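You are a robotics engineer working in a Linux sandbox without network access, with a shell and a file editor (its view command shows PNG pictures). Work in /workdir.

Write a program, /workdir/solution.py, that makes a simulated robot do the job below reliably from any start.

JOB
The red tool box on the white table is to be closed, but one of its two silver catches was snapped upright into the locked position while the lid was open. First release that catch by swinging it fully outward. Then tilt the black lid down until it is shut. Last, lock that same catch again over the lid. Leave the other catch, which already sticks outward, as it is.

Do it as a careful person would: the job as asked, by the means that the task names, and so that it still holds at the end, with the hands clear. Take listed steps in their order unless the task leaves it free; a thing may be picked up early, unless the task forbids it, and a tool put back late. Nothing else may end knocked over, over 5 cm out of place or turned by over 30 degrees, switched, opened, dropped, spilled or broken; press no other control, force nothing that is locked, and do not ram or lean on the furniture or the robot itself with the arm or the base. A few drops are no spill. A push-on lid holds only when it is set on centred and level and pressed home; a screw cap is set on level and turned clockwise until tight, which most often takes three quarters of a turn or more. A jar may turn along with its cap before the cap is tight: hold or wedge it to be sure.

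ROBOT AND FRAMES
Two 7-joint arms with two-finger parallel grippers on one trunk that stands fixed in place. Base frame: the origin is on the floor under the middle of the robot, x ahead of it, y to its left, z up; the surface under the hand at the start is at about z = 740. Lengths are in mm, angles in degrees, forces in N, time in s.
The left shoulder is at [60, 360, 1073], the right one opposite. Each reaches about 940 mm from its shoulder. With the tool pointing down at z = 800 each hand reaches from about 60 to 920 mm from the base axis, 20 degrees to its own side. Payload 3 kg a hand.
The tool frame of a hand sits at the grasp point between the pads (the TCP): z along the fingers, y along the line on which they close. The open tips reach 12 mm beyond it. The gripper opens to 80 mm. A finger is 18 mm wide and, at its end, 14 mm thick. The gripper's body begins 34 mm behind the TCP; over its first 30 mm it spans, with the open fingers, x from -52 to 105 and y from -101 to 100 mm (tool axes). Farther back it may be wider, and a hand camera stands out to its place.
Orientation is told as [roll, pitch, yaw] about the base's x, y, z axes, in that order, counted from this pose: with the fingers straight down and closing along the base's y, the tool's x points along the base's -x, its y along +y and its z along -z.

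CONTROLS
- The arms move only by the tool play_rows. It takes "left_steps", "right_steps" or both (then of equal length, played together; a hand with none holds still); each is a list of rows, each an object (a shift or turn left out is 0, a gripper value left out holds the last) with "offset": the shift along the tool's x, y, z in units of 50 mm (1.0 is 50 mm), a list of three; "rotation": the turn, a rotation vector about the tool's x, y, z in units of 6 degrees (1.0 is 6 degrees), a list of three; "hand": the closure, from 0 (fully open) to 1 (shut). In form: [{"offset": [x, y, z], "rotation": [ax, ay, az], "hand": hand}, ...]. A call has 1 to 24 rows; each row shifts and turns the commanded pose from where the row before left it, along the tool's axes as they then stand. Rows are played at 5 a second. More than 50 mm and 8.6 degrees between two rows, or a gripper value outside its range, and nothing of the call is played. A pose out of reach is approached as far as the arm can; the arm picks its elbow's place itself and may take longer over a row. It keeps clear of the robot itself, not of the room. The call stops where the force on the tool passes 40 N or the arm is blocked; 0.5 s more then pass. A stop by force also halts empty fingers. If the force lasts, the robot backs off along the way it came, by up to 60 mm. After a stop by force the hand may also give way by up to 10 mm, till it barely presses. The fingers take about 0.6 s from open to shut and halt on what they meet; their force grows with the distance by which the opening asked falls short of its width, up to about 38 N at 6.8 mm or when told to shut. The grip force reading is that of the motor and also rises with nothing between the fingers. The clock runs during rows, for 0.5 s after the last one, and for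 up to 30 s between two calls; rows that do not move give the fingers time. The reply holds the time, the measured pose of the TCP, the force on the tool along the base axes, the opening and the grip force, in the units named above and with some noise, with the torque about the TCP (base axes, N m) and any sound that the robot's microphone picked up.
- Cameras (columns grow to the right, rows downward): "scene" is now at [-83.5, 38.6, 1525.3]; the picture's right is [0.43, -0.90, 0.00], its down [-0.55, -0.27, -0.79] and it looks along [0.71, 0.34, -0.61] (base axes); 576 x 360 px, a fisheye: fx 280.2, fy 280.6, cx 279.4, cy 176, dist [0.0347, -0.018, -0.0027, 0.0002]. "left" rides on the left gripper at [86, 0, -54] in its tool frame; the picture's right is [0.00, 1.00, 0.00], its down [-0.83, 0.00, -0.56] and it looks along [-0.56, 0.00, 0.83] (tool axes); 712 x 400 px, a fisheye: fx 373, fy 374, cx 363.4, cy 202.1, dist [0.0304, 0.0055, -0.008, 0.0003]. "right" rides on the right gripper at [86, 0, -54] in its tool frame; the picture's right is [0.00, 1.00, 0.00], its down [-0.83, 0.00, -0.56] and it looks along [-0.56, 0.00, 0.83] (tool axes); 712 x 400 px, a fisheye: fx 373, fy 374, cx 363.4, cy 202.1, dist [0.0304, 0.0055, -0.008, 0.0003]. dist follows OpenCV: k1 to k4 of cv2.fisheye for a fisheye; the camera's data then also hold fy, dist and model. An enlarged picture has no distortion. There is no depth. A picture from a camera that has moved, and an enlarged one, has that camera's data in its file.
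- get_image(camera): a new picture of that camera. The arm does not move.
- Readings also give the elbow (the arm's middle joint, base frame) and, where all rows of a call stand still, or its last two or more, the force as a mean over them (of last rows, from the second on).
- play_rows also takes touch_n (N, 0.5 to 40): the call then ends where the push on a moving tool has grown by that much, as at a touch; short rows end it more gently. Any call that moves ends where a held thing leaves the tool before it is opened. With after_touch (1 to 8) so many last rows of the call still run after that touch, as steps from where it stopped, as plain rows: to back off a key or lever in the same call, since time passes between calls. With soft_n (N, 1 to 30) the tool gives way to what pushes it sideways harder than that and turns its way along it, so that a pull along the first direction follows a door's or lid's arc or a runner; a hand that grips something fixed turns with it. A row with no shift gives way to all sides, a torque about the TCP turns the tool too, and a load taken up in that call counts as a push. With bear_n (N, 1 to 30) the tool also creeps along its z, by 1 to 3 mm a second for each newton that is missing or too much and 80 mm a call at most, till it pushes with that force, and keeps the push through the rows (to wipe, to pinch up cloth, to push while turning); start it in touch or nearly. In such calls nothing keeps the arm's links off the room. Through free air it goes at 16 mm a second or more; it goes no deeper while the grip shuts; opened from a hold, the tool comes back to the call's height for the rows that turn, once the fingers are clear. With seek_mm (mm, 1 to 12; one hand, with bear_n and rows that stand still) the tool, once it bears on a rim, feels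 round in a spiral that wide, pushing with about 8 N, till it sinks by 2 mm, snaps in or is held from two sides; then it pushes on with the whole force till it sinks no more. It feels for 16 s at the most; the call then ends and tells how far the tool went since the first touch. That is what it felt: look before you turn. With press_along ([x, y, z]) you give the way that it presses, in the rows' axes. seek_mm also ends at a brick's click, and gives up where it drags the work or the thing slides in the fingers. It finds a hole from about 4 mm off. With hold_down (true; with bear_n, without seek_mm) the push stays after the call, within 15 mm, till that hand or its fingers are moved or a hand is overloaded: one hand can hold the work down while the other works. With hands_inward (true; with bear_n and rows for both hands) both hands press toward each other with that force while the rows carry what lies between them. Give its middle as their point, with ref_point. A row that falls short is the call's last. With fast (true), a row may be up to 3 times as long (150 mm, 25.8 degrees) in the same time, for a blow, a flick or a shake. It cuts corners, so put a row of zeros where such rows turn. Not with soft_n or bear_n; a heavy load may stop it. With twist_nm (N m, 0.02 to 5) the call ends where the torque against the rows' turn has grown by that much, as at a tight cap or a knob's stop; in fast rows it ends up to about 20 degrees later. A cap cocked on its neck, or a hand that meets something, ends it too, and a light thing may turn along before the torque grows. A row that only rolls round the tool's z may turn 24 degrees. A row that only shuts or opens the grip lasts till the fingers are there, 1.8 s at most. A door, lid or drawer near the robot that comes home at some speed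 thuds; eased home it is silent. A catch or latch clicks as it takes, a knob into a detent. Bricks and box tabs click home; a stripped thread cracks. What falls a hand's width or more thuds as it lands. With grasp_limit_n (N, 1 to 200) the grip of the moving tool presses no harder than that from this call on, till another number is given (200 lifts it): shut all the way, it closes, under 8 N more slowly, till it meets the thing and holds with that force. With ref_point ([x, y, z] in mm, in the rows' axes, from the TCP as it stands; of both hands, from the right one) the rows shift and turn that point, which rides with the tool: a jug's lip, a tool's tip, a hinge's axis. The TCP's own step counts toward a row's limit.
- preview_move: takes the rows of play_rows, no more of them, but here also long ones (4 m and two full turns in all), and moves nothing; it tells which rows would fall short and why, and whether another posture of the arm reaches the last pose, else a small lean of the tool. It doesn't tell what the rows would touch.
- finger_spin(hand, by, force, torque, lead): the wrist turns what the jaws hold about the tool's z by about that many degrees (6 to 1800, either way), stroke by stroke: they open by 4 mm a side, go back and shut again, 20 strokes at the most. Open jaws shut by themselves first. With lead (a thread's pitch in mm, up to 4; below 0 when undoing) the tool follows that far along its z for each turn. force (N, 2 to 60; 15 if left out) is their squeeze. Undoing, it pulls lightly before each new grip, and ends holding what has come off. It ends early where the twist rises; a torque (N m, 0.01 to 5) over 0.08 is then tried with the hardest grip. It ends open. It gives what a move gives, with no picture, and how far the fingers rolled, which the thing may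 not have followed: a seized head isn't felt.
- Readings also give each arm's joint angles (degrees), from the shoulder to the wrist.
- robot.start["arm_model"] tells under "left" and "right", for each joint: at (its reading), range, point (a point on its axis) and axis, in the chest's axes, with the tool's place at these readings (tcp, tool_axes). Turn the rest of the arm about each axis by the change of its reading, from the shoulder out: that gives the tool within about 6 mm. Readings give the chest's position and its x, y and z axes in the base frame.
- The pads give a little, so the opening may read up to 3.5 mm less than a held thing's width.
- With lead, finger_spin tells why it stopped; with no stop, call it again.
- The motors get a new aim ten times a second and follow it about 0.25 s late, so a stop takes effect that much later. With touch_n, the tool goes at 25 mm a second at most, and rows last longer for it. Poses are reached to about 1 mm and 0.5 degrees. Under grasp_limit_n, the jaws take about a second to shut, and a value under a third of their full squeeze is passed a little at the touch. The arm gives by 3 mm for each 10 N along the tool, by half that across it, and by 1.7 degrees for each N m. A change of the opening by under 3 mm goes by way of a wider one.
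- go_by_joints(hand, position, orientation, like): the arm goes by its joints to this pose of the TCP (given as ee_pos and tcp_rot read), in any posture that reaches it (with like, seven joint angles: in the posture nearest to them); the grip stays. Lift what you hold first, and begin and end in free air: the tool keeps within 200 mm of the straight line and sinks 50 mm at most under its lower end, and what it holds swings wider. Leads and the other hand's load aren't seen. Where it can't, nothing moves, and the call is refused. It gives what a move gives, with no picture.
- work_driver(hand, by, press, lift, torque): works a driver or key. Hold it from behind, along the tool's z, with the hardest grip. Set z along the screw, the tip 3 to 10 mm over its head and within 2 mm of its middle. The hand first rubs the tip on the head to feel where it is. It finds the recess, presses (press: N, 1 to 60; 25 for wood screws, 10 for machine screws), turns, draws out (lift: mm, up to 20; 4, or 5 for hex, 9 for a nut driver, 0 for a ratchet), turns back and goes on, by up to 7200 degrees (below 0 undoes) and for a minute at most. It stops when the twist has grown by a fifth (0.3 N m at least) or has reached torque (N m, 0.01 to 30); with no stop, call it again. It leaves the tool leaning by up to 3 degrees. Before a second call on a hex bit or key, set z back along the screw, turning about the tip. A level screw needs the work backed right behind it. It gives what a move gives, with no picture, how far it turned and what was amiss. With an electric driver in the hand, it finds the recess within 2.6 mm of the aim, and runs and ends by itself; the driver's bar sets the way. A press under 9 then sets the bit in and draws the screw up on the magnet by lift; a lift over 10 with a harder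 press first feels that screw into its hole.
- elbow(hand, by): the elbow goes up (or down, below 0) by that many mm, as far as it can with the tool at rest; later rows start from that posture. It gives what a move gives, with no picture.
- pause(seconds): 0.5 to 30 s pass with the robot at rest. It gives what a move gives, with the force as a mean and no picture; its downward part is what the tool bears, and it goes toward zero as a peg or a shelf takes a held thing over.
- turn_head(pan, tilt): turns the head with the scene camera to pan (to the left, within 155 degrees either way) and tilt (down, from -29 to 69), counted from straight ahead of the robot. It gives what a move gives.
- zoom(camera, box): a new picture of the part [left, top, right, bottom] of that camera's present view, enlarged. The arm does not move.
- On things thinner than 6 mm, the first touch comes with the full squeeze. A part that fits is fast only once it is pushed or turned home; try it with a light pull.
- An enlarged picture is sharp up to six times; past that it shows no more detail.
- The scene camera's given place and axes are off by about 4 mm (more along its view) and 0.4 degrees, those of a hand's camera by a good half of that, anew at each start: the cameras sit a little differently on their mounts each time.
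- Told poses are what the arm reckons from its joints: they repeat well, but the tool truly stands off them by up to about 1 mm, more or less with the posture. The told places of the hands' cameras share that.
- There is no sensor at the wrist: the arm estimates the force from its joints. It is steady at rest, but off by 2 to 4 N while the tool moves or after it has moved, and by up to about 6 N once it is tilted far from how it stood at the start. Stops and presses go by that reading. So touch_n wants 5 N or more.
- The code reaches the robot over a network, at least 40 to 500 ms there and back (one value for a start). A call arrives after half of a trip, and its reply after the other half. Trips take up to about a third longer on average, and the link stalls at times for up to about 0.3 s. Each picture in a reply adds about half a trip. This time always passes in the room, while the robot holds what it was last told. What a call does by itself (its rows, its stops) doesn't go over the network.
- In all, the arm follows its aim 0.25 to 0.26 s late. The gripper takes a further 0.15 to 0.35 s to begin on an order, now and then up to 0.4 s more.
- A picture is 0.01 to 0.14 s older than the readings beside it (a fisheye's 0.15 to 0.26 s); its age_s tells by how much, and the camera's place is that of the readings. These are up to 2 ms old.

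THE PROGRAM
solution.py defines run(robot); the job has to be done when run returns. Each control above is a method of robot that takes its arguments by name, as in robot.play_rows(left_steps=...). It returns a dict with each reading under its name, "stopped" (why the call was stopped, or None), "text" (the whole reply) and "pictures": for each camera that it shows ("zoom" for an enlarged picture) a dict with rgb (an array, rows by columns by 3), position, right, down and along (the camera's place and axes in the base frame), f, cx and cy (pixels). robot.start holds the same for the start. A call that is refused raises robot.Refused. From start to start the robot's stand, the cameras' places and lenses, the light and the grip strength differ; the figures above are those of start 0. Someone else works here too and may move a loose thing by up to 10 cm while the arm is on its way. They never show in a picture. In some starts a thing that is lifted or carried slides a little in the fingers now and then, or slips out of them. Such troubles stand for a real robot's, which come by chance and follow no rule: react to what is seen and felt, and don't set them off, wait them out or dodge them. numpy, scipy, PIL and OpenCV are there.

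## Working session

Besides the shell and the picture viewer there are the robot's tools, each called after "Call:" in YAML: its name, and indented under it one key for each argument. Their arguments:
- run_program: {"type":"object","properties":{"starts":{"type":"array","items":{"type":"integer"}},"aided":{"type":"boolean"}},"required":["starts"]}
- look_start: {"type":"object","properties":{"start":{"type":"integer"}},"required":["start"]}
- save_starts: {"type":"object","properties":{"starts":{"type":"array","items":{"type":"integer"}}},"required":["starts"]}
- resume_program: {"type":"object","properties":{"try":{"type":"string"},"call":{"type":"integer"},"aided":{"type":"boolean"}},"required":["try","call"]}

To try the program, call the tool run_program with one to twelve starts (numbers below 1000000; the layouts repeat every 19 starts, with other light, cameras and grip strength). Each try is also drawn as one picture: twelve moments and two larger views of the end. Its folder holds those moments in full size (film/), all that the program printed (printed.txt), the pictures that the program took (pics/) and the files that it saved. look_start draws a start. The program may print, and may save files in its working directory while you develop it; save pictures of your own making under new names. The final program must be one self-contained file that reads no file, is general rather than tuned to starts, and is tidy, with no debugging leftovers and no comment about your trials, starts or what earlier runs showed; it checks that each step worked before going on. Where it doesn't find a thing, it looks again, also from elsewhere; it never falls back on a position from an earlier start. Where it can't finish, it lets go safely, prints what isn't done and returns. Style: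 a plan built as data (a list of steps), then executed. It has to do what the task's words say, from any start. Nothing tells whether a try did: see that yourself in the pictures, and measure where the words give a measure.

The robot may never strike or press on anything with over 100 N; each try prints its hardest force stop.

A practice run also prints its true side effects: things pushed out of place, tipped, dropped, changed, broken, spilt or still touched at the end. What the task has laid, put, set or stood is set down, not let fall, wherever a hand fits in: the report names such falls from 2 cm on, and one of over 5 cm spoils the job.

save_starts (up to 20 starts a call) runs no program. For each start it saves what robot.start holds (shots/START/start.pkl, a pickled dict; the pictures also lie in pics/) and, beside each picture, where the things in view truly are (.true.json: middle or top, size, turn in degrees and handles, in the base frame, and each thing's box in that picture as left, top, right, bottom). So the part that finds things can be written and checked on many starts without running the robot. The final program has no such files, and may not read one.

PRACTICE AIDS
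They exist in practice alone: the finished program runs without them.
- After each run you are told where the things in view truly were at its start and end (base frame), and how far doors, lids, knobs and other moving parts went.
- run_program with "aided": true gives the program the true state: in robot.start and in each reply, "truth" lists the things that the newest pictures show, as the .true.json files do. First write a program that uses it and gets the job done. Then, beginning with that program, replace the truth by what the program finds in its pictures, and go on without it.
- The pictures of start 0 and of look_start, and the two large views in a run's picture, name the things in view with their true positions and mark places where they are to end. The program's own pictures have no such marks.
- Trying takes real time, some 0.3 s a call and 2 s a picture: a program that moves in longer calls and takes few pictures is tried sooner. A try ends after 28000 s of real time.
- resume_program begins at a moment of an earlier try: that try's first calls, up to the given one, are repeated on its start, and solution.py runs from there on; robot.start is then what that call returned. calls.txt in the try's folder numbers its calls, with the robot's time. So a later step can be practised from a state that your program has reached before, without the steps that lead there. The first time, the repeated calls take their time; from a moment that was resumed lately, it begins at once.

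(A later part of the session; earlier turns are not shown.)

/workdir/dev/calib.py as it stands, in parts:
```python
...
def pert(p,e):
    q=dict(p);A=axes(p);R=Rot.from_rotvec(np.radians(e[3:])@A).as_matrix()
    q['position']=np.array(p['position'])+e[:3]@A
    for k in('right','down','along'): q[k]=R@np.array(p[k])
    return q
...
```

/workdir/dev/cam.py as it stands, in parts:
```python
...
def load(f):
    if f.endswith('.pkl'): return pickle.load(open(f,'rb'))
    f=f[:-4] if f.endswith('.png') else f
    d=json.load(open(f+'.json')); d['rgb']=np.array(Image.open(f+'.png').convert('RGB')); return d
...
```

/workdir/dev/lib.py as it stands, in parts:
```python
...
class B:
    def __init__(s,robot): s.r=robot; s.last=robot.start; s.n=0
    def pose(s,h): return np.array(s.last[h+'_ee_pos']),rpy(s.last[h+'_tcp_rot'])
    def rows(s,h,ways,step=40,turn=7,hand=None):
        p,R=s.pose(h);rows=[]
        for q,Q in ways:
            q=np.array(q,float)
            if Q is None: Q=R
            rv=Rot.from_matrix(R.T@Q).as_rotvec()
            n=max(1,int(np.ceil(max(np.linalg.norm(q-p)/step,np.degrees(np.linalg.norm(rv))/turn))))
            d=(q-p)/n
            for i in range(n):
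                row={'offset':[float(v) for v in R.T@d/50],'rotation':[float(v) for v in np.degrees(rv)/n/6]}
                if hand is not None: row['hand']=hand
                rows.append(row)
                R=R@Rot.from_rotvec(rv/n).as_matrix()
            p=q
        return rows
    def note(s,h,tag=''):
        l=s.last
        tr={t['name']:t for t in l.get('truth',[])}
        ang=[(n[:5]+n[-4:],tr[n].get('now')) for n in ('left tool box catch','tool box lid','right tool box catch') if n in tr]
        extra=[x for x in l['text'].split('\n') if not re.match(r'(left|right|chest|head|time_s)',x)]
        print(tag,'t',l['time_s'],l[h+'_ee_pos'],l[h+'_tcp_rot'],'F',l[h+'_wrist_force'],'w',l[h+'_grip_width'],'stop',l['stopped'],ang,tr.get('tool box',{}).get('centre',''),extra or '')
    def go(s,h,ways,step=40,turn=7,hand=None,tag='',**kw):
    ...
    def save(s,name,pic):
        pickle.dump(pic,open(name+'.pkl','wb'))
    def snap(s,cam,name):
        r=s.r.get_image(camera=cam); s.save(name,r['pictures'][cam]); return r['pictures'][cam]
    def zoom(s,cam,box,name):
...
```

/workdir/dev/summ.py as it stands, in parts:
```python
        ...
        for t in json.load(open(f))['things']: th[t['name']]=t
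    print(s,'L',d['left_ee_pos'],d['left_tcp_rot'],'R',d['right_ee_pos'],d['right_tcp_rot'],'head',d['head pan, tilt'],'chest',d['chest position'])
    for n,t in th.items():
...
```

View /workdir/dev/v.png

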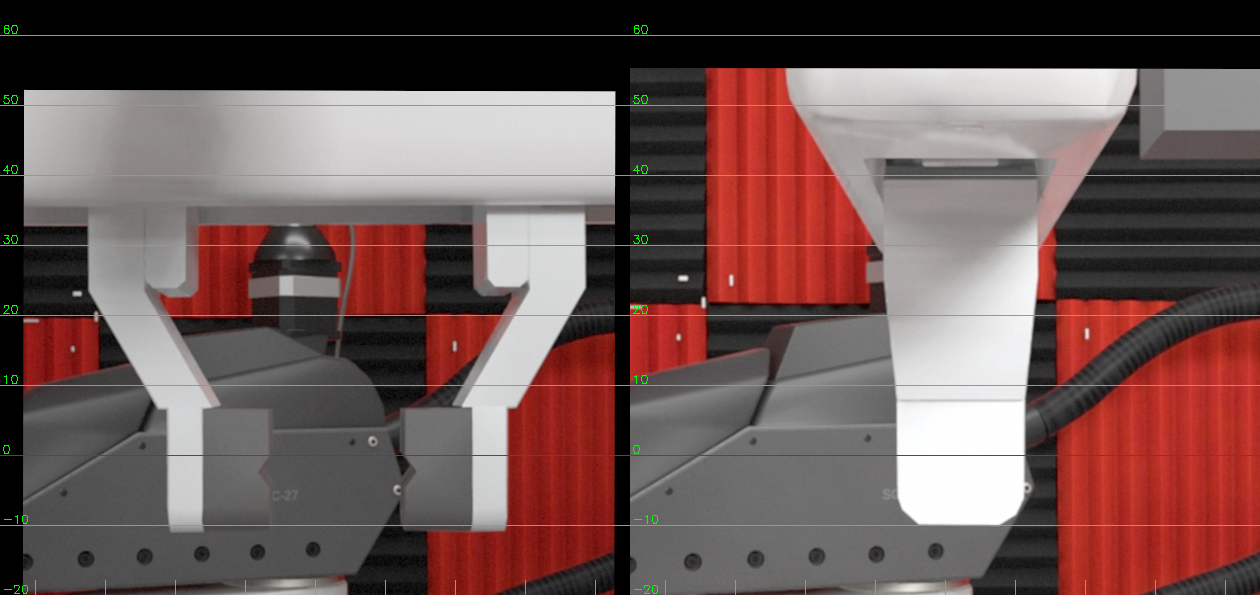

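```bash
cd /workdir; cat > dev/main.py <<'E'
"""Close the tool box: release the upright catch, ease the lid down, lock that catch again.

The box is found by fitting a model of its red outline to the pictures. The hand on the
side of the catches works the catch with shut fingertips and serves as the main camera.
The other hand takes the lid down by its carrying handle. Lengths in mm, angles in degrees.
"""
from dataclasses import dataclass, replace
from typing import Callable, Optional

import cv2
import numpy as np
from scipy.ndimage import map_coordinates
from scipy.optimize import least_squares
from scipy.spatial.transform import Rotation

# The box, in its own frame: the origin lies under its middle, x runs along it away from
# the robot, y points to the hinge and z up.
HALF_LENGTH, HALF_WIDTH, HEIGHT = 199.0, 103.5, 122.6
CORNER_RADIUS, FOOT_RADIUS = 15.0, 10.0
HINGE_Y, HINGE_Z, LID_DEPTH, LID_OPEN = 107.5, 124.0, 211.0, 105.0
LID_BALANCE = 66.0                       # below this angle the lid falls by itself
BAR_OUT, BAR_UP, BAR_HALF_LENGTH, BAR_RADIUS = 107.5, 87.5, 55.0, 7.0
CATCH_X, CATCH_Y, CATCH_Z, CATCH_OPEN = 112.0, -106.5, 93.0, 80.0
PLATE_LENGTH, PLATE_HALF_WIDTH, PLATE_INNER, PLATE_OUTER = 60.0, 18.0, 9.5, 12.5
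HOOK_AT = 47.5                           # from the catch's pivot to the end of its hook

# The robot.
TABLE_Z = 740.0
TIP, FINGER_HALF_WIDTH, PAD_MIDDLE, FULL_OPENING = 12.0, 9.0, 3.0, 80.0
WRIST_BACK, EASY_REACH = 207.0, 755.0    # TCP to wrist; shoulder to wrist, elbow still bent
FINGERS_DOWN = np.diag([-1.0, 1.0, -1.0])
ROWS_PER_CALL, ROW_SHIFT, ROW_TURN = 24, 50.0, 6.0
UP = np.array([0.0, 0.0, 1.0])
ATTEMPTS = 4


class Setback(Exception):
    """An attempt went wrong; the step may be tried again."""


def sin(angle):
    return np.sin(np.radians(angle))


def cos(angle):
    return np.cos(np.radians(angle))


def unit(vectors):
    return vectors / (np.linalg.norm(vectors, axis=-1, keepdims=True) + 1e-12)


def tool_axes(z, x):
    """The tool's axes with the fingers along z and the camera towards x."""
    y = unit(np.cross(z, x))
    return np.column_stack([np.cross(y, z), y, z])


# ---------------------------------------------------------------- the model of the box

@dataclass(frozen=True)
class Box:
    origin: np.ndarray
    yaw: float
    side: int = 1                        # 1 with the hinge to the robot's left, else -1

    def vector(self, x, y, z):
        x, y, z = np.broadcast_arrays(x, self.side * np.asarray(y), z)
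        c, s = cos(self.yaw), sin(self.yaw)
        return np.stack([c * x - s * y, s * x + c * y, z], axis=-1)

    def point(self, x, y, z):
        return self.origin + self.vector(x, y, z)

    def on_lid(self, angle, x, out, up):
        """A point of the lid, `out` from the hinge and `up` from the lid's rim."""
        return self.point(x, HINGE_Y - out * cos(angle) + up * sin(angle),
                          HINGE_Z + out * sin(angle) + up * cos(angle))

    def on_catch(self, end, angle, x, along, out):
        """A point of the catch at that end, `along` its plate and `out` from its pivot."""
        return self.point(end * CATCH_X + x, CATCH_Y - along * sin(angle) - out * cos(angle),
                          CATCH_Z + along * cos(angle) - out * sin(angle))

    def distance(self, other):
        """How far the ends of the box lie from those of the other."""
        ends = np.array([-HALF_LENGTH, HALF_LENGTH])
        return np.linalg.norm(self.point(ends, 0, 0) - other.point(ends, 0, 0), axis=1).max()


def ground_plan():
    """Points round the box's rounded ground plan, and their outward normals."""
    a, b = HALF_LENGTH - CORNER_RADIUS, HALF_WIDTH - CORNER_RADIUS
    corners = np.array([[a, b], [-a, b], [-a, -b], [a, -b], [a, b]])
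    centres, angles = [], []
    for k in range(4):
        wall = np.linspace(corners[k], corners[k + 1], 16 if k % 2 else 32)[1:-1]
        centres += [corners[k]] * 10 + list(wall)
        angles += list(90 * k + np.linspace(0, 90, 10)) + [90 * k + 90] * len(wall)
    normals = np.column_stack([cos(angles), sin(angles)])
    return np.array(centres) + CORNER_RADIUS * normals, normals


PLAN_POINTS, PLAN_NORMALS = ground_plan()


def red_outline(box, eye, shut):
    """The border of the red as seen from eye: points, tangents and ways out of the red."""
    foot, normal = box.point(*PLAN_POINTS.T, 0.0), box.vector(*PLAN_NORMALS.T, 0.0)
    tangent = np.cross(UP, normal)
    ahead = ((eye - foot) * normal).sum(axis=1)
    facing = ahead > 0
    slope = np.arctan2(eye[2] - box.origin[2] - FOOT_RADIUS, ahead + FOOT_RADIUS)[:, None]
    fillet = foot + FOOT_RADIUS * ((np.sin(slope) - 1) * normal + (1 - np.cos(slope)) * UP)
    rim = facing if shut else ~facing
    parts = [(fillet[facing], tangent[facing], normal[facing] - UP),
             (foot[rim] + HEIGHT * UP, tangent[rim], UP - normal[rim] if shut else UP + normal[rim])]
    heights = np.linspace(0.15, 0.85, 10)[:, None] * HEIGHT
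    for k in np.flatnonzero(facing & ~(np.roll(facing, 1) & np.roll(facing, -1))):
        parts.append((foot[k] + heights * UP, np.tile(UP, (10, 1)), np.tile(normal[k], (10, 1))))
    return [np.vstack(column) for column in zip(*parts)]


# ---------------------------------------------------------------- seeing

class Picture:
    """A fisheye picture with its camera's model and the colour layers that are used."""

    def __init__(self, data):
        self.eye = np.array(data["position"], float)
        self.axes = np.array([data["right"], data["down"], data["along"]], float)
        self.focal = np.array([data["f"], data.get("fy", data["f"])])
        self.centre = np.array([data["cx"], data["cy"]])
        self.lens = np.append(np.array(data["dist"], float)[::-1], 1.0)
        rgb = cv2.GaussianBlur(np.asarray(data["rgb"], np.float32), (0, 0), 0.6)
        self.brightness = rgb.max(axis=2)
        self.pale = rgb[..., 1:].mean(axis=2)
        self.red = rgb[..., 0] - self.pale
        self.redness = self.red / (rgb[..., 0] + 15)
        self.red_mask = cv2.GaussianBlur((self.redness > 0.4).astype(np.float32), (0, 0), 1.5)

    def project(self, points):
        local = (points - self.eye) @ self.axes.T
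        off_axis = np.hypot(local[..., 0], local[..., 1]) + 1e-9
        angle = np.arctan2(off_axis, local[..., 2])
        radius = angle * np.polyval(self.lens, np.minimum(angle, 1.4) ** 2)
        return self.centre + self.focal * local[..., :2] * (radius / off_axis)[..., None]

    def ray(self, pixel):
        offset = (pixel - self.centre) / self.focal
        radius = angle = np.linalg.norm(offset)
        for _ in range(6):
            angle = radius / np.polyval(self.lens, angle ** 2)
        return np.append(np.sin(angle) * unit(offset), np.cos(angle)) @ self.axes

    @staticmethod
    def read(layer, pixels):
        """The layer's values at these pixels; NaN outside the picture."""
        return map_coordinates(layer, [pixels[..., 1], pixels[..., 0]], order=1, cval=np.nan)

    def at(self, layer, points):
        return self.read(layer, self.project(points))


def red_places(picture):
    """Places on the table where large red patches of the picture would stand."""
    _, _, stats, centres = cv2.connectedComponentsWithStats((picture.red_mask > 0.5).astype(np.uint8))
    for area, centre in zip(stats[1:, cv2.CC_STAT_AREA], centres[1:]):
        ray = picture.ray(centre)
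        if ray[2] < -0.1:
            length = (TABLE_Z + HEIGHT / 2 - picture.eye[2]) / ray[2]
            place = picture.eye + length * ray - HEIGHT / 2 * UP
            if area * (length / picture.focal[0]) ** 2 > 10000 and np.hypot(*place[:2]) < 1300:
                yield place


def search_box(pictures, guesses, shut):
    """The pose, on a grid round the guesses, whose outline best parts red from not red."""
    steps = np.arange(-140.0, 141.0, 14.0)
    shifts = np.array([[x, y, 0.0] for x in steps for y in steps])[:, None]
    best_score, best = -1.0, None
    for guess in guesses:
        scores = np.zeros(len(shifts))
        for picture in pictures:
            points, _, out = (part[::4] for part in red_outline(guess, picture.eye, shut))
            inside = picture.at(picture.red_mask, points - 10 * out + shifts)
            outside = picture.at(picture.red_mask, points + 10 * out + shifts)
            scores += np.nan_to_num(inside * (1 - outside)).mean(axis=1)
        if scores.max() > best_score:
            best_score = scores.max()
            best = replace(guess, origin=guess.origin + shifts[scores.argmax(), 0])
    return best


def find_edges(picture, points, tangents, outs, span):
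    """Look for the edge of the red within span mm of each outline point.

    Gives the pixels found, the ways out of the red there, and which were found and in view.
    """
    pixels = picture.project(points)
    normals = unit(picture.project(points + tangents) - pixels)[:, ::-1] * [-1, 1]
    normals *= np.sign(((picture.project(points + outs) - pixels) * normals).sum(axis=1))[:, None]
    reach = max(3, round(span * picture.focal[0] / np.median(np.linalg.norm(points - picture.eye, axis=1))))
    offsets = np.arange(-reach - 3, reach + 3.25, 0.5)
    lines = pixels[:, None] + offsets[:, None] * normals[:, None]
    red, redness = picture.read(picture.red, lines), picture.read(picture.redness, lines)
    drop = np.nan_to_num(red[:, 4:-8] - red[:, 8:-4])
    plausible = (redness[:, :-12] > 0.4) & (redness[:, 12:] < 0.3) & (drop > 5)
    rows, peak = np.arange(len(points)), (drop * plausible).argmax(axis=1).clip(1, drop.shape[1] - 2)
    before, top, after = (drop[rows, peak + k] for k in (-1, 0, 1))
    fraction = np.clip(0.5 * (before - after) / np.minimum(before - 2 * top + after, -1e-6), -1, 1)
    edges = pixels + (offsets[peak + 6] + 0.5 * fraction)[:, None] * normals
    return edges, normals, plausible[rows, peak], np.isfinite(picture.read(picture.red, pixels))


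def fit_box(pictures, box, shut):
    """Refine a pose on the edges of the red. Gives it and the share of the outline that fits."""
    for span in (16, 8, 4):
        matches, in_view = [], 0
        for picture in pictures:
            points, tangents, outs = red_outline(box, picture.eye, shut)
            edges, normals, found, seen = find_edges(picture, points, tangents, outs, span)
            matches.append((picture, points[found] - box.origin, edges[found], normals[found]))
            in_view += seen.sum()
        if sum(len(match[1]) for match in matches) < 30:
            return box, 0.0

        def misfit(change):
            turn = Rotation.from_euler("z", change[3], degrees=True).as_matrix()
            return np.concatenate([
                ((picture.project(box.origin + change[:3] + points @ turn.T) - edges) * normals).sum(axis=1)
                for picture, points, edges, normals in matches])

        fit = least_squares(misfit, np.zeros(4), loss="soft_l1", f_scale=0.5)
        box = replace(box, origin=box.origin + fit.x[:3], yaw=box.yaw + fit.x[3])
    return box, (np.abs(fit.fun) < 1.5).sum() / max(in_view, 1)


def locate(pictures, guesses, states):
    """The box near one of the guesses and whether its lid is down, or None if it isn't seen."""
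    if not guesses:
        return None
    fits = [(*fit_box(pictures, search_box(pictures, guesses, shut), shut), shut) for shut in states]
    box, share, shut = max(fits, key=lambda fit: fit[1])
    if share < 0.5 or abs(box.origin[2] - TABLE_Z) > 30:
        return None
    return box, shut


def hinge_side(pictures, box):
    """The side of the box on which the dark open lid stands."""
    x, out = np.meshgrid(np.linspace(-0.8, 0.8, 9) * HALF_LENGTH, np.linspace(0.2, 0.9, 6) * LID_DEPTH)

    def brightness(side):
        points = replace(box, side=side).on_lid(LID_OPEN, x, out, 25.0)
        shares = [picture.at(picture.brightness, points) / picture.brightness.mean() for picture in pictures]
        return np.nan_to_num(shares, nan=1.0).mean()

    return min((1, -1), key=brightness)


def lid_angle(picture, box):
    """The lid's angle, from where the red bar of its handle shows; None if that isn't seen."""
    angles = np.arange(-6.0, LID_OPEN + 8, 0.25)
    bar = box.on_lid(angles[:, None], np.linspace(-1, 1, 12) * BAR_HALF_LENGTH, BAR_OUT, BAR_UP)
    across = BAR_RADIUS * unit(np.cross(bar - picture.eye, box.vector(1.0, 0, 0)))

    def red(offsets):
        return np.mean([picture.at(picture.red_mask, bar + k * across) for k in offsets], axis=0)

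    flanks = np.maximum(red([-1.9, -1.5, -1.1]), red([1.1, 1.5, 1.9]))
    scores = np.nan_to_num(red([-0.9, -0.45, 0, 0.45, 0.9]) - flanks).mean(axis=1)
    return angles[scores.argmax()] if scores.max() > 0.35 else None


def catch_angle(picture, box, end):
    """A catch's angle, from where its pale plate shows before the box; None if it isn't seen."""
    angles = np.arange(-8.0, CATCH_OPEN + 10, 0.5)
    middle = (PLATE_INNER + PLATE_OUTER) / 2

    def pale(x, along):
        points = box.on_catch(end, angles[:, None], x, np.asarray(along), middle)
        return np.log(picture.at(picture.pale, points) + 10)

    def stands_out(along):
        sides = [pale(k * (PLATE_HALF_WIDTH - 5), along) - pale(k * (PLATE_HALF_WIDTH + 5), along)
                 for k in (-1, 1)]
        return np.clip(np.nan_to_num(sides) / 0.4, 0, 1).mean(axis=(0, 2))

    across = np.linspace(-0.6, 0.6, 5) * PLATE_HALF_WIDTH
    step = np.nan_to_num(pale(across, PLATE_LENGTH - 1) - pale(across, PLATE_LENGTH + 4))
    scores = (stands_out(np.linspace(12, PLATE_LENGTH - 2, 12))
              - stands_out(np.linspace(PLATE_LENGTH + 4, PLATE_LENGTH + 12, 4))
              + np.tanh(step).mean(axis=1))
    return angles[scores.argmax()] if scores.max() > 0.6 else None


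# ---------------------------------------------------------------- moving

@dataclass(frozen=True)
class Move:
    """One hand's way through poses (place, tool axes), at `pace` mm a row."""
    name: str
    hand: str
    poses: list
    pace: float = 30.0
    opening: Optional[float] = None
    touch: Optional[float] = None        # the growth in force that ends the move


class Rig:
    """The robot, with its newest readings."""

    def __init__(self, robot):
        self.robot = robot
        self.now = robot.start
        self.sounds = ""

    def pose(self, hand):
        turn = Rotation.from_euler("xyz", self.now[hand + "_tcp_rot"], degrees=True)
        return np.array(self.now[hand + "_ee_pos"], float), turn.as_matrix() @ FINGERS_DOWN

    def opening(self, hand):
        return self.now[hand + "_grip_width"]

    def shoulder(self, hand):
        start = self.robot.start
        point = start["arm_model"][hand]["point"][0]
        return np.array(start["chest position"]) + np.array(point) @ np.array(start["chest axes"])

    def pictures(self, *cameras):
        self.now = self.robot.pause(seconds=0.5)
        return [Picture(self.robot.get_image(camera=name)["pictures"][name]) for name in cameras]

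    def rows(self, move):
        place, axes = self.pose(move.hand)
        grip = {} if move.opening is None else {"hand": 1 - move.opening / FULL_OPENING}
        rows = []
        for goal, goal_axes in move.poses:
            turn = Rotation.from_matrix(axes.T @ goal_axes).as_rotvec(degrees=True)
            count = int(max(np.linalg.norm(goal - place) / move.pace, np.linalg.norm(turn) / 7.5)) + 1
            row_turn = Rotation.from_rotvec(turn / count, degrees=True).as_matrix()
            for _ in range(count):
                rows.append({"offset": (axes.T @ (goal - place) / count / ROW_SHIFT).tolist(),
                             "rotation": (turn / count / ROW_TURN).tolist(), **grip})
                axes = axes @ row_turn
            place = goal
        return rows

    def play(self, move):
        """Play a move; tells whether it ran to its end."""
        rows = self.rows(move)
        options = {} if move.touch is None else {"touch_n": move.touch}
        self.sounds = ""
        for first in range(0, len(rows), ROWS_PER_CALL):
            self.now = self.robot.play_rows(**{move.hand + "_steps": rows[first:first + ROWS_PER_CALL]}, **options)
            self.sounds += " ".join(line for line in self.now["text"].splitlines() if line.startswith("heard"))
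            if self.now["stopped"]:
                return False
        return True

    def follow(self, *moves):
        """Play moves that have to arrive."""
        for move in moves:
            if not self.play(move):
                raise Setback(f"stopped on the way {move.name}: {self.now['stopped']}")
            if np.linalg.norm(self.pose(move.hand)[0] - move.poses[-1][0]) > 8:
                raise Setback(f"the {move.hand} hand fell short on the way {move.name}")

    def grip(self, hand, opening, force=20):
        self.now = self.robot.play_rows(**{hand + "_steps": [{"hand": 1 - opening / FULL_OPENING}]},
                                        grasp_limit_n=force)


# ---------------------------------------------------------------- the job

class Job:
    """What is known about the box, and the actions and checks that the plan is made of."""

    def __init__(self, robot):
        self.rig = Rig(robot)
        self.box = None
        self.shut = False
        self.end = None                  # the end of the box whose catch is worked: -1 or 1
        self.view = None                 # the newest picture of the box's front
        self.engaged = set()             # hands that are close to the box

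    @property
    def catch_hand(self):
        return "right" if self.box.side > 0 else "left"

    @property
    def lid_hand(self):
        return "left" if self.box.side > 0 else "right"

    # Poses

    def from_front(self, tilt):
        """Fingers tilted from straight down towards the hinge, the camera above them."""
        return tool_axes(self.box.vector(0, sin(tilt), -cos(tilt)), self.box.vector(0, cos(tilt), sin(tilt)))

    def across(self, tilt, lean):
        """Jaws across the box, tilted towards the hinge, the wrist leaning to the robot."""
        z = self.box.vector(sin(lean), cos(lean) * sin(tilt), -cos(lean) * cos(tilt))
        return tool_axes(z, self.box.vector(-1.0, 0, 0))

    def least_lean(self, hand, poses_at):
        """The least lean with which the arm reaches the poses with ease."""
        for lean in range(0, 30, 5):
            wrists = np.array([place - WRIST_BACK * axes[:, 2] for place, axes in poses_at(lean)])
            if np.linalg.norm(wrists - self.rig.shoulder(hand), axis=1).max() < EASY_REACH:
                return lean
        return 30

    def on_bar(self, angle, tilt, lean, back=0.0):
        """The pose with the handle's bar amid the pads, or `back` short of that."""
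        axes = self.across(tilt, lean)
        return self.box.on_lid(angle, -30.0, BAR_OUT, BAR_UP) - (PAD_MIDDLE + back) * axes[:, 2], axes

    # Looking

    def look_round(self, attempt):
        """Pictures of the whole table, each attempt from elsewhere."""
        if attempt:
            for hand in ("left", "right"):
                place = self.rig.shoulder(hand) * [1, 0.7, 1] + [480 - 60 * attempt, 0, 220]
                self.rig.follow(Move("up for a wider view", hand, [(place, FINGERS_DOWN)]))
        self.rig.now = self.rig.robot.turn_head(pan=(0, 0, 35, -35)[attempt], tilt=42)
        return self.rig.pictures("scene", "left", "right")

    def find_box(self):
        """Find the box anywhere on the table."""
        for attempt in range(4):
            pictures = self.look_round(attempt)
            places = []
            for place in (place for picture in pictures for place in red_places(picture)):
                if all(np.linalg.norm(place - other) > 80 for other in places):
                    places.append(place)
            guesses = [Box(place, yaw) for place in places for yaw in np.arange(-60.0, 61.0, 6.0)]
            sight = locate(pictures, guesses, (False,) if self.box is None else (False, True))
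            if sight:
                side = hinge_side(pictures, sight[0]) if self.box is None else self.box.side
                self.box, self.shut = replace(sight[0], side=side), sight[1]
                return
        raise Setback("the tool box is not to be seen")

    def track(self, hand):
        """Update the box's pose from this hand's camera; gives how far it has moved, or None."""
        [picture] = self.rig.pictures(hand)
        guesses = [replace(self.box, yaw=self.box.yaw + turn) for turn in np.arange(-30.0, 31.0, 6.0)]
        sight = locate([picture], guesses, (False, True))
        if sight is None:
            return None
        moved = self.box.distance(sight[0])
        self.box, self.shut = sight
        self.view = picture
        return moved

    def survey(self):
        """Look at the front of the box, with both catches and the lid's seam."""
        for _ in range(ATTEMPTS):
            place = self.box.point(50.0 * (self.end or -1), -HALF_WIDTH - 205, 217.0)
            if np.linalg.norm(place - self.rig.pose(self.catch_hand)[0]) > 15:
                self.rig.follow(Move("to the front of the box", self.catch_hand,
                                     [(place, self.from_front(84))], opening=0))
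            moved = self.track(self.catch_hand)
            if moved is None:
                self.find_box()
            elif moved < 25:
                return
        raise Setback("no steady view of the box")

    def choose_catch(self):
        """Tell the upright catch from the one that sticks out."""
        if self.box is None:
            self.find_box()
        self.survey()
        angles = {end: catch_angle(self.view, self.box, end) for end in (-1, 1)}
        upright = [end for end, angle in angles.items() if angle is not None and angle < 30]
        if len(upright) != 1:
            self.rig.follow(Move("away for another look", self.catch_hand,
                                 [(self.box.point(0, -HALF_WIDTH - 220, 260.0), self.from_front(80))]))
            raise Setback("no single upright catch is to be seen")
        self.end = upright[0]

    # Checks

    def catch_is_chosen(self):
        return self.end is not None

    def catch_is_out(self):
        self.survey()
        angle = catch_angle(self.view, self.box, self.end)
        return angle is not None and angle > CATCH_OPEN - 5

    def lid_is_shut(self):
        self.survey()
        angle = lid_angle(self.view, self.box)
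        return self.shut and angle is not None and angle < 2.5

    def catch_is_locked(self):
        if not self.lid_is_shut():
            return False
        angle = catch_angle(self.view, self.box, self.end)
        return angle is not None and angle < 4

    def hands_are_clear(self):
        return not self.engaged

    # Actions

    def release_catch(self):
        """Draw the catch outward with the fingertips, then press it down to its stop."""
        hand, rig = self.catch_hand, self.rig
        if self.shut:
            raise Setback("the lid lies on the catch")

        def tip(out, up, lean):
            drop = TIP * cos(lean) + (FINGER_HALF_WIDTH - 2) * sin(lean)
            return self.box.point(self.end * CATCH_X, CATCH_Y - out, CATCH_Z + up + drop), self.across(0, lean)

        for _ in range(ATTEMPTS):
            lean = self.least_lean(hand, lambda lean: [tip(-26, 100, lean)])
            rig.follow(Move("over the catch", hand, [tip(-26, 85, lean)], opening=0))
            self.engaged.add(hand)
            moved = self.track(hand)
            if moved is None or self.shut:
                raise Setback("the open box is no longer under the hand")
            if moved < 8:
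                break
        else:
            raise Setback("the box does not stay in place")
        rig.follow(Move("behind the catch", hand, [tip(-26, 41, lean)], pace=5, touch=8),
                   Move("out with the catch", hand, [tip(18, 41, lean), tip(42, 24, lean)], pace=4))
        stop = HOOK_AT * cos(CATCH_OPEN) + 1
        rig.play(Move("down to the catch's stop", hand, [tip(44, stop - 5, lean)], pace=2, touch=6))
        self.withdraw(hand)

    def shut_lid(self):
        """Tip the lid to its balance with the bar loose in the jaws, then grip it and ease it home.

        The loose bar can shift along the pads, so the light box is neither lifted nor dragged.
        """
        hand, rig = self.lid_hand, self.rig
        if self.shut:
            raise Setback("the lid is down but not home")

        def tilt(angle):
            return np.interp(angle, [-10, LID_BALANCE, LID_OPEN], [15, 5 - LID_BALANCE, 20 - LID_OPEN])

        def arc(start, stop, step):
            count = int(abs(start - stop) / step) + 2
            return [self.on_bar(angle, tilt(angle), lean) for angle in np.linspace(start, stop, count)[1:]]

        for _ in range(ATTEMPTS):
            lean = self.least_lean(hand, lambda lean: [self.on_bar(a, tilt(a), lean) for a in (0, LID_OPEN)])
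            ready = self.on_bar(LID_OPEN, tilt(LID_OPEN), lean, back=120)
            over = [] if hand in self.engaged else [(ready[0] + self.box.vector(-40, 0, 220.0), self.across(-35, lean))]
            rig.follow(Move("behind the lid", hand, over + [ready], opening=36))
            self.engaged.add(hand)
            moved = self.track(self.catch_hand)
            if moved is None or self.shut:
                raise Setback("the open box is no longer before the hand")
            if moved < 8:
                break
        else:
            raise Setback("the box does not stay in place")
        angle = lid_angle(rig.pictures(hand)[0], self.box)
        if angle is None or angle < LID_BALANCE - 10:
            raise Setback("the lid's handle is not to be seen")
        angle = min(angle, LID_OPEN)
        rig.follow(Move("up to the handle", hand, [self.on_bar(angle, tilt(angle), lean, back=30)], pace=15))
        moved = self.track(self.catch_hand)
        if moved is None or moved > 8:
            raise Setback("the box has been moved")
        rig.follow(Move("round the bar", hand, [self.on_bar(angle, tilt(angle), lean)], pace=4, touch=8))
        loose = 2 * BAR_RADIUS + 7
        rig.follow(Move("off the lid's stop", hand, arc(angle, angle - 4, 1), opening=loose))
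        self.grip_bar()
        rig.grip(hand, loose)
        rig.follow(Move("to the lid's balance", hand, arc(angle - 4, LID_BALANCE, 2)))
        self.grip_bar()
        rig.follow(Move("down with the lid", hand, arc(LID_BALANCE, 8, 2.5)),
                   Move("home with the lid", hand, arc(8, -1, 0.5)))
        self.withdraw(hand)

    def grip_bar(self):
        self.rig.grip(self.lid_hand, 0)
        if abs(self.rig.opening(self.lid_hand) - 2 * BAR_RADIUS) > 5:
            raise Setback("the handle's bar is not between the pads")

    def lock_catch(self):
        """Get the fingertips under the catch, swing it up and push until it clicks."""
        hand, rig = self.catch_hand, self.rig
        if not self.shut:
            raise Setback("the lid is not down")

        def edge_at(angle, clear=0.0, back=0.0):
            """The pose with the fingertips' upper edge on the catch's outer face."""
            axes = self.from_front(55)
            edge = self.box.on_catch(self.end, angle, 0.0, HOOK_AT, PLATE_OUTER + clear)
            return edge - FINGER_HALF_WIDTH * axes[:, 0] - (TIP + back) * axes[:, 2], axes

        for _ in range(ATTEMPTS):
            rig.follow(Move("before the catch", hand, [edge_at(CATCH_OPEN, 14, back=120)], opening=0))
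            self.engaged.add(hand)
            moved = self.track(hand)
            if moved is None or not self.shut:
                raise Setback("the shut box is no longer before the hand")
            if moved < 8:
                break
        else:
            raise Setback("the box does not stay in place")
        rig.follow(Move("up to the catch", hand, [edge_at(CATCH_OPEN, 14, back=50)], pace=15),
                   Move("under the catch", hand, [edge_at(CATCH_OPEN, 14)], pace=5, touch=8),
                   Move("up with the catch", hand, [edge_at(a) for a in np.arange(CATCH_OPEN, 9, -5)], pace=5))
        for angle in np.arange(3.0, -10.0, -2.0):
            if not rig.play(Move("home with the catch", hand, [edge_at(angle)], pace=1.5)) or "click" in rig.sounds:
                break
        self.withdraw(hand)

    def withdraw(self, hand):
        """Let go, back the hand out along its fingers and raise it clear of the box."""
        rig = self.rig
        if hand == self.lid_hand:
            rig.grip(hand, 36)
        place, axes = rig.pose(hand)
        poses = [(place - 70 * axes[:, 2], axes)]
        if hand == self.lid_hand:
            high = poses[0][0] + self.box.vector(-100.0, 0, 0)
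            high[2] = self.box.origin[2] + HINGE_Z + LID_DEPTH + 90
            poses += [(high, axes), (high + self.box.vector(-80.0, 100.0, 40.0), FINGERS_DOWN)]
        if rig.play(Move("away from the box", hand, poses, pace=20)):
            self.engaged.discard(hand)

    def clear_hands(self):
        for hand in sorted(self.engaged):
            self.withdraw(hand)


# ---------------------------------------------------------------- the plan

@dataclass(frozen=True)
class Step:
    name: str
    action: Callable
    check: Callable


PLAN = [
    Step("find the box and its upright catch", Job.choose_catch, Job.catch_is_chosen),
    Step("swing that catch fully outward", Job.release_catch, Job.catch_is_out),
    Step("tilt the lid down until it is shut", Job.shut_lid, Job.lid_is_shut),
    Step("lock that catch over the lid", Job.lock_catch, Job.catch_is_locked),
    Step("take the hands clear", Job.clear_hands, Job.hands_are_clear),
]


def carry_out(step, job, refused):
    """Act and check in turn until the check holds; tells whether it did."""
    for attempts_left in range(ATTEMPTS, -1, -1):
        try:
            job.clear_hands()
            if step.check(job):
                return True
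            if attempts_left:
                step.action(job)
        except (Setback, refused) as trouble:
            print(f"{step.name}: {trouble}")
    return False


def run(robot):
    job = Job(robot)
    for index, step in enumerate(PLAN):
        if not carry_out(step, job, robot.Refused):
            print("Not done: " + "; ".join(rest.name for rest in PLAN[index:]))
            return
        print(f"Done: {step.name}")
E
cat > dev/log.py <<'E'


# ---- development logging
import pickle as _pk
_LOG=open('log.txt','w') if False else None
def _p(*a):
    with open('log.txt','a') as f: print(*a,file=f)
def _truth(l):
    tr={t['name']:t for t in l.get('truth',[])}
    b=tr.get('tool box')
    return [tr[n].get('now') if n in tr else '-' for n in ('left tool box catch','tool box lid','right tool box catch')], (b['centre'],b['yaw'],b['tilt']) if b else (tr.get('tool box lid',{}).get('pivot'),'pivot')
_play=Rig.play
def _play2(s,m):
    r=_play(s,m);l=s.now;h=m.hand
    _p(f"{l['time_s']:5.1f} {m.name[:22]:22}",l[h+'_ee_pos'],'F',l[h+'_wrist_force'],'w',l[h+'_grip_width'],'' if r else 'STOP '+l['stopped'][:70],s.sounds,*_truth(l))
    return r
Rig.play=_play2
_grip=Rig.grip
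def _grip2(s,h,o,**k):
    _grip(s,h,o,**k);l=s.now
    _p(f"{l['time_s']:5.1f} grip {o}",l[h+'_ee_pos'],'F',l[h+'_wrist_force'],'w',l[h+'_grip_width'],l[h+'_gripper_force'],[x for x in l['text'].splitlines() if x.startswith('heard')] or '',*_truth(l))
Rig.grip=_grip2
_fit=fit_box
def fit_box(p,b,shut):
    r=_fit(p,b,shut);_p('        fit',len(p),'shut' if shut else 'open',r[0].origin.round(1),round(r[0].yaw,2),round(r[1],2));return r
_ca=catch_angle
def catch_angle(p,b,e):
    r=_ca(p,b,e);_p('        catch',e,r);return r
_la=lid_angle
def lid_angle(p,b):
    r=_la(p,b);_p('        lid',r);return r
E
cat > dev/t4.py <<'E'
import main as M,pickle,json,time,numpy as np
from dataclasses import replace
for s in range(19):
    d=pickle.load(open(f'../shots/{s}/start.pkl','rb'));t0=time.time()
    H=[t for t in json.load(open(f'../shots/{s}/pics/000_left.true.json'))['things'] if t['name']=='tool box lid'][0]['pivot']
    pics=[M.Picture(d['pictures'][c]) for c in('scene','left','right')]
    places=[]
    for p in (p for q in pics for p in M.red_places(q)):
        if all(np.linalg.norm(p-o)>80 for o in places): places.append(p)
    g=[M.Box(p,y) for p in places for y in np.arange(-60.,61,6)]
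    b,sh=M.fit_box(pics,M.search_box(pics,g,False),False)
    print(s,len(places),(b.origin-[H[0],H[1]-107.5,740]).round(1),round(b.yaw,2),round(sh,2),M.hinge_side(pics,b),round(time.time()-t0,1))
for f,o in(('004_start0/look1',[800,48,740]),('004_start0/look2',[800,48,740]),('004_start0/look3',[800,48,740]),('003_start2/a',[700,-51,740]),('004_start0/shut',[800,48,740])):
    p=M.Picture(pickle.load(open(f'../runs/{f}.pkl','rb')));t0=time.time()
    g=[M.Box(np.array(o,float)+[30,-55,0],y) for y in np.arange(-32.,31,6)]
    for shut in(False,True):
        b,sh=M.fit_box([p],M.search_box([p],g,shut),shut);print(f,shut,b.origin.round(1),round(b.yaw,2),round(sh,2),M.catch_angle(p,b,-1),M.catch_angle(p,b,1),M.lid_angle(p,b),round(time.time()-t0,1))
print(M.lid_angle(M.Picture(pickle.load(open('../runs/004_start0/handle.pkl','rb'))),M.Box(np.array([800,48.5,740]),0)))
E
cd dev; python3 t4.py
```

```text
0 3 [0.4 1.8 2.8] -0.18 0.61 1 1.0
1 3 [ 5.2  0.9 -3.8] 0.11 0.81 1 1.2
2 3 [-2.1  3.6 -0.2] 0.16 0.76 1 0.9
3 4 [-0.7  2.5 -0.8] -0.3 0.62 1 1.2
4 3 [-0.9  0.7 -0.2] -0.12 0.72 1 1.1
5 2 [-0.2  4.3  1.1] -0.2 0.51 1 0.9
6 4 [-0.6 -1.5 -1.7] 0.12 0.69 1 1.5
7 2 [ 4.1 -0.7 -2. ] -0.16 0.73 1 0.8
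8 4 [-2.4  0.5  2.6] -0.15 0.69 1 1.5
9 4 [ 1.6  2.3 -3.8] -0.14 0.84 1 1.4
10 5 [ 0.6 -0.8 -4.1] -0.16 0.55 1 1.7
11 3 [-0.5  3.9 -2.1] -0.07 0.57 1 1.1
12 2 [-0.5 -1.7  3.1] -0.26 0.49 1 0.8
13 4 [ 1.4  1.1 -1.4] -0.04 0.65 1 1.4
14 3 [-0.6 -1.4  3.3] -0.35 0.79 1 1.0
15 4 [1.6 2.9 2. ] -0.08 0.75 1 1.4
16 4 [-1.2 -3.   2.7] -0.41 0.65 1 1.5
17 4 [-1.5 -1.5 -0.9] -0.17 0.76 1 1.5
18 4 [ 0.5 -3.8 -4. ] -0.29 0.37 1 1.5
004_start0/look1 False [805.1  48.4 739.8] -0.35 0.91 32.0 12.0 None 0.1
004_start0/look1 True [804.9  48.6 739.6] -0.4 0.5 32.0 12.0 None 0.2
004_start0/look2 False [804.6  40.3 738.9] 0.07 0.36 30.5 None None 0.1
004_start0/look2 True [805.   39.2 741.7] 0.06 0.51 31.0 None None 0.2
004_start0/look3 False [806.4  53.2 738.9] -2.62 0.39 1.5 None None 0.1
004_start0/look3 True [806.7  52.5 740.6] -2.61 0.55 2.5 None None 0.2
003_start2/a False [731.4 -47.1 742.2] 0.26 0.41 89.5 None None 0.1
003_start2/a True [ 828. -246.  740.] 4.0 0.0 55.0 None None 0.2
004_start0/shut False [788.  77. 740.] -2.0 0.0 None None None 0.1
004_start0/shut True [827.3  37.3 708.4] 0.45 0.42 None None None 0.1
105.25
```

```bash
cd /workdir/dev; cat > ov.py <<'E'
import main as M,numpy as np,cv2
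from cam import load
from PIL import Image
def overlay(d,b,shut,S=2,angles=(80,80),fit=True):
    p=M.Picture(d);im=cv2.resize(d['rgb'],None,fx=S,fy=S,interpolation=cv2.INTER_CUBIC)
    def dot(u,c): cv2.circle(im,(int(round((u[0]+.5)*S-.5)),int(round((u[1]+.5)*S-.5))),1 if S<3 else 2,c,-1)
    P,T,D=M.red_outline(b,p.eye,shut);e,n,f,s=M.find_edges(p,P,T,D,4)
    for u,ee,ff in zip(p.project(P),e,f):
        dot(u,(0,255,0) if ff else (0,0,255))
    for end,a in zip((-1,1),angles):
        if a is None: continue
        for x in(-18,18):
            for u in p.project(b.on_catch(end,a,x,np.linspace(0,60,7),11.)): dot(u,(0,255,255))
    return im
if __name__=='__main__':
    d=load('../runs/004_start0/look1.pkl');print({k:v for k,v in d.items() if k!='rgb'})
    a=overlay(d,M.Box(np.array([800,48.5,740]),0),False)[:520,400:]
    d=load('../runs/004_start0/look2.pkl')
    b=overlay(d,M.Box(np.array([805,39.2,741.7]),0.06),True)[:520,400:]
    Image.fromarray(np.vstack([a,b])).save('v.png')
E
python3 ov.py
```

```text
{'position': array([ 688.8, -250.3, 1042.7]), 'right': array([ 1.e+00, -5.e-03, -4.e-04]), 'down': array([-0.0043, -0.8141, -0.5807]), 'along': array([ 0.0025,  0.5807, -0.8141]), 'f': 373.0, 'cx': 363.4, 'cy': 202.1, 'fy': 374.0, 'dist': array([ 0.0304,  0.0055, -0.008 ,  0.0003]), 'model': 'fisheye', 'age_s': 0.187}
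```

View /workdir/dev/v.png

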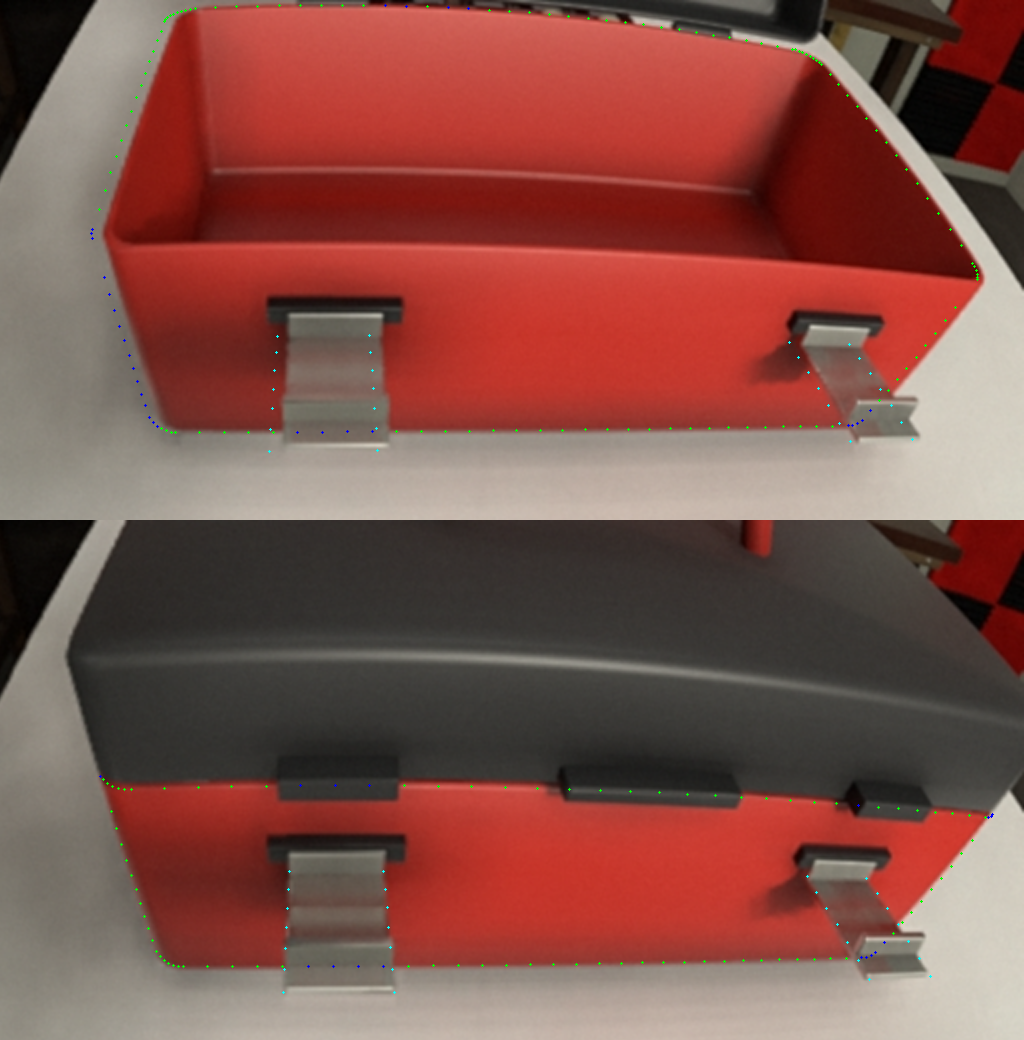

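```bash
cd /workdir; cat > dev/aid.py <<'E'

# ---- truth-driven variant
_S={'n':0,'tr':{}}
_pics=Rig.pictures
def _pics2(s,*cams):
    s.now=s.robot.pause(seconds=0.5);out=[]
    for c in cams:
        r=s.robot.get_image(camera=c);_S['tr'].update({t['name']:t for t in r['truth']})
        _S['n']+=1;_pk.dump((c,r['pictures'][c],dict(_S['tr']),{k:v for k,v in r.items() if k not in('pictures','truth')}),open(f"v{_S['n']:02d}.pkl",'wb'))
        out.append(Picture(r['pictures'][c]))
    return out
Rig.pictures=_pics2
def locate(pictures,guesses,states):
    t=_S['tr']['tool box lid'];yaw=np.degrees(np.arctan2(-t['axis'][1],-t['axis'][0]))
    b=Box(np.zeros(3),yaw);b=replace(b,origin=np.array(t['pivot'])-b.vector(0,HINGE_Y,HINGE_Z))
    return b,t['now']<20
def catch_angle(p,b,e): return _S['tr'].get('left tool box catch' if e<0 else 'right tool box catch',{'now':80})['now']
def lid_angle(p,b): return _S['tr']['tool box lid']['now']
E
cat dev/main.py dev/log.py dev/aid.py > solution.py
```

```text
(no output)
```

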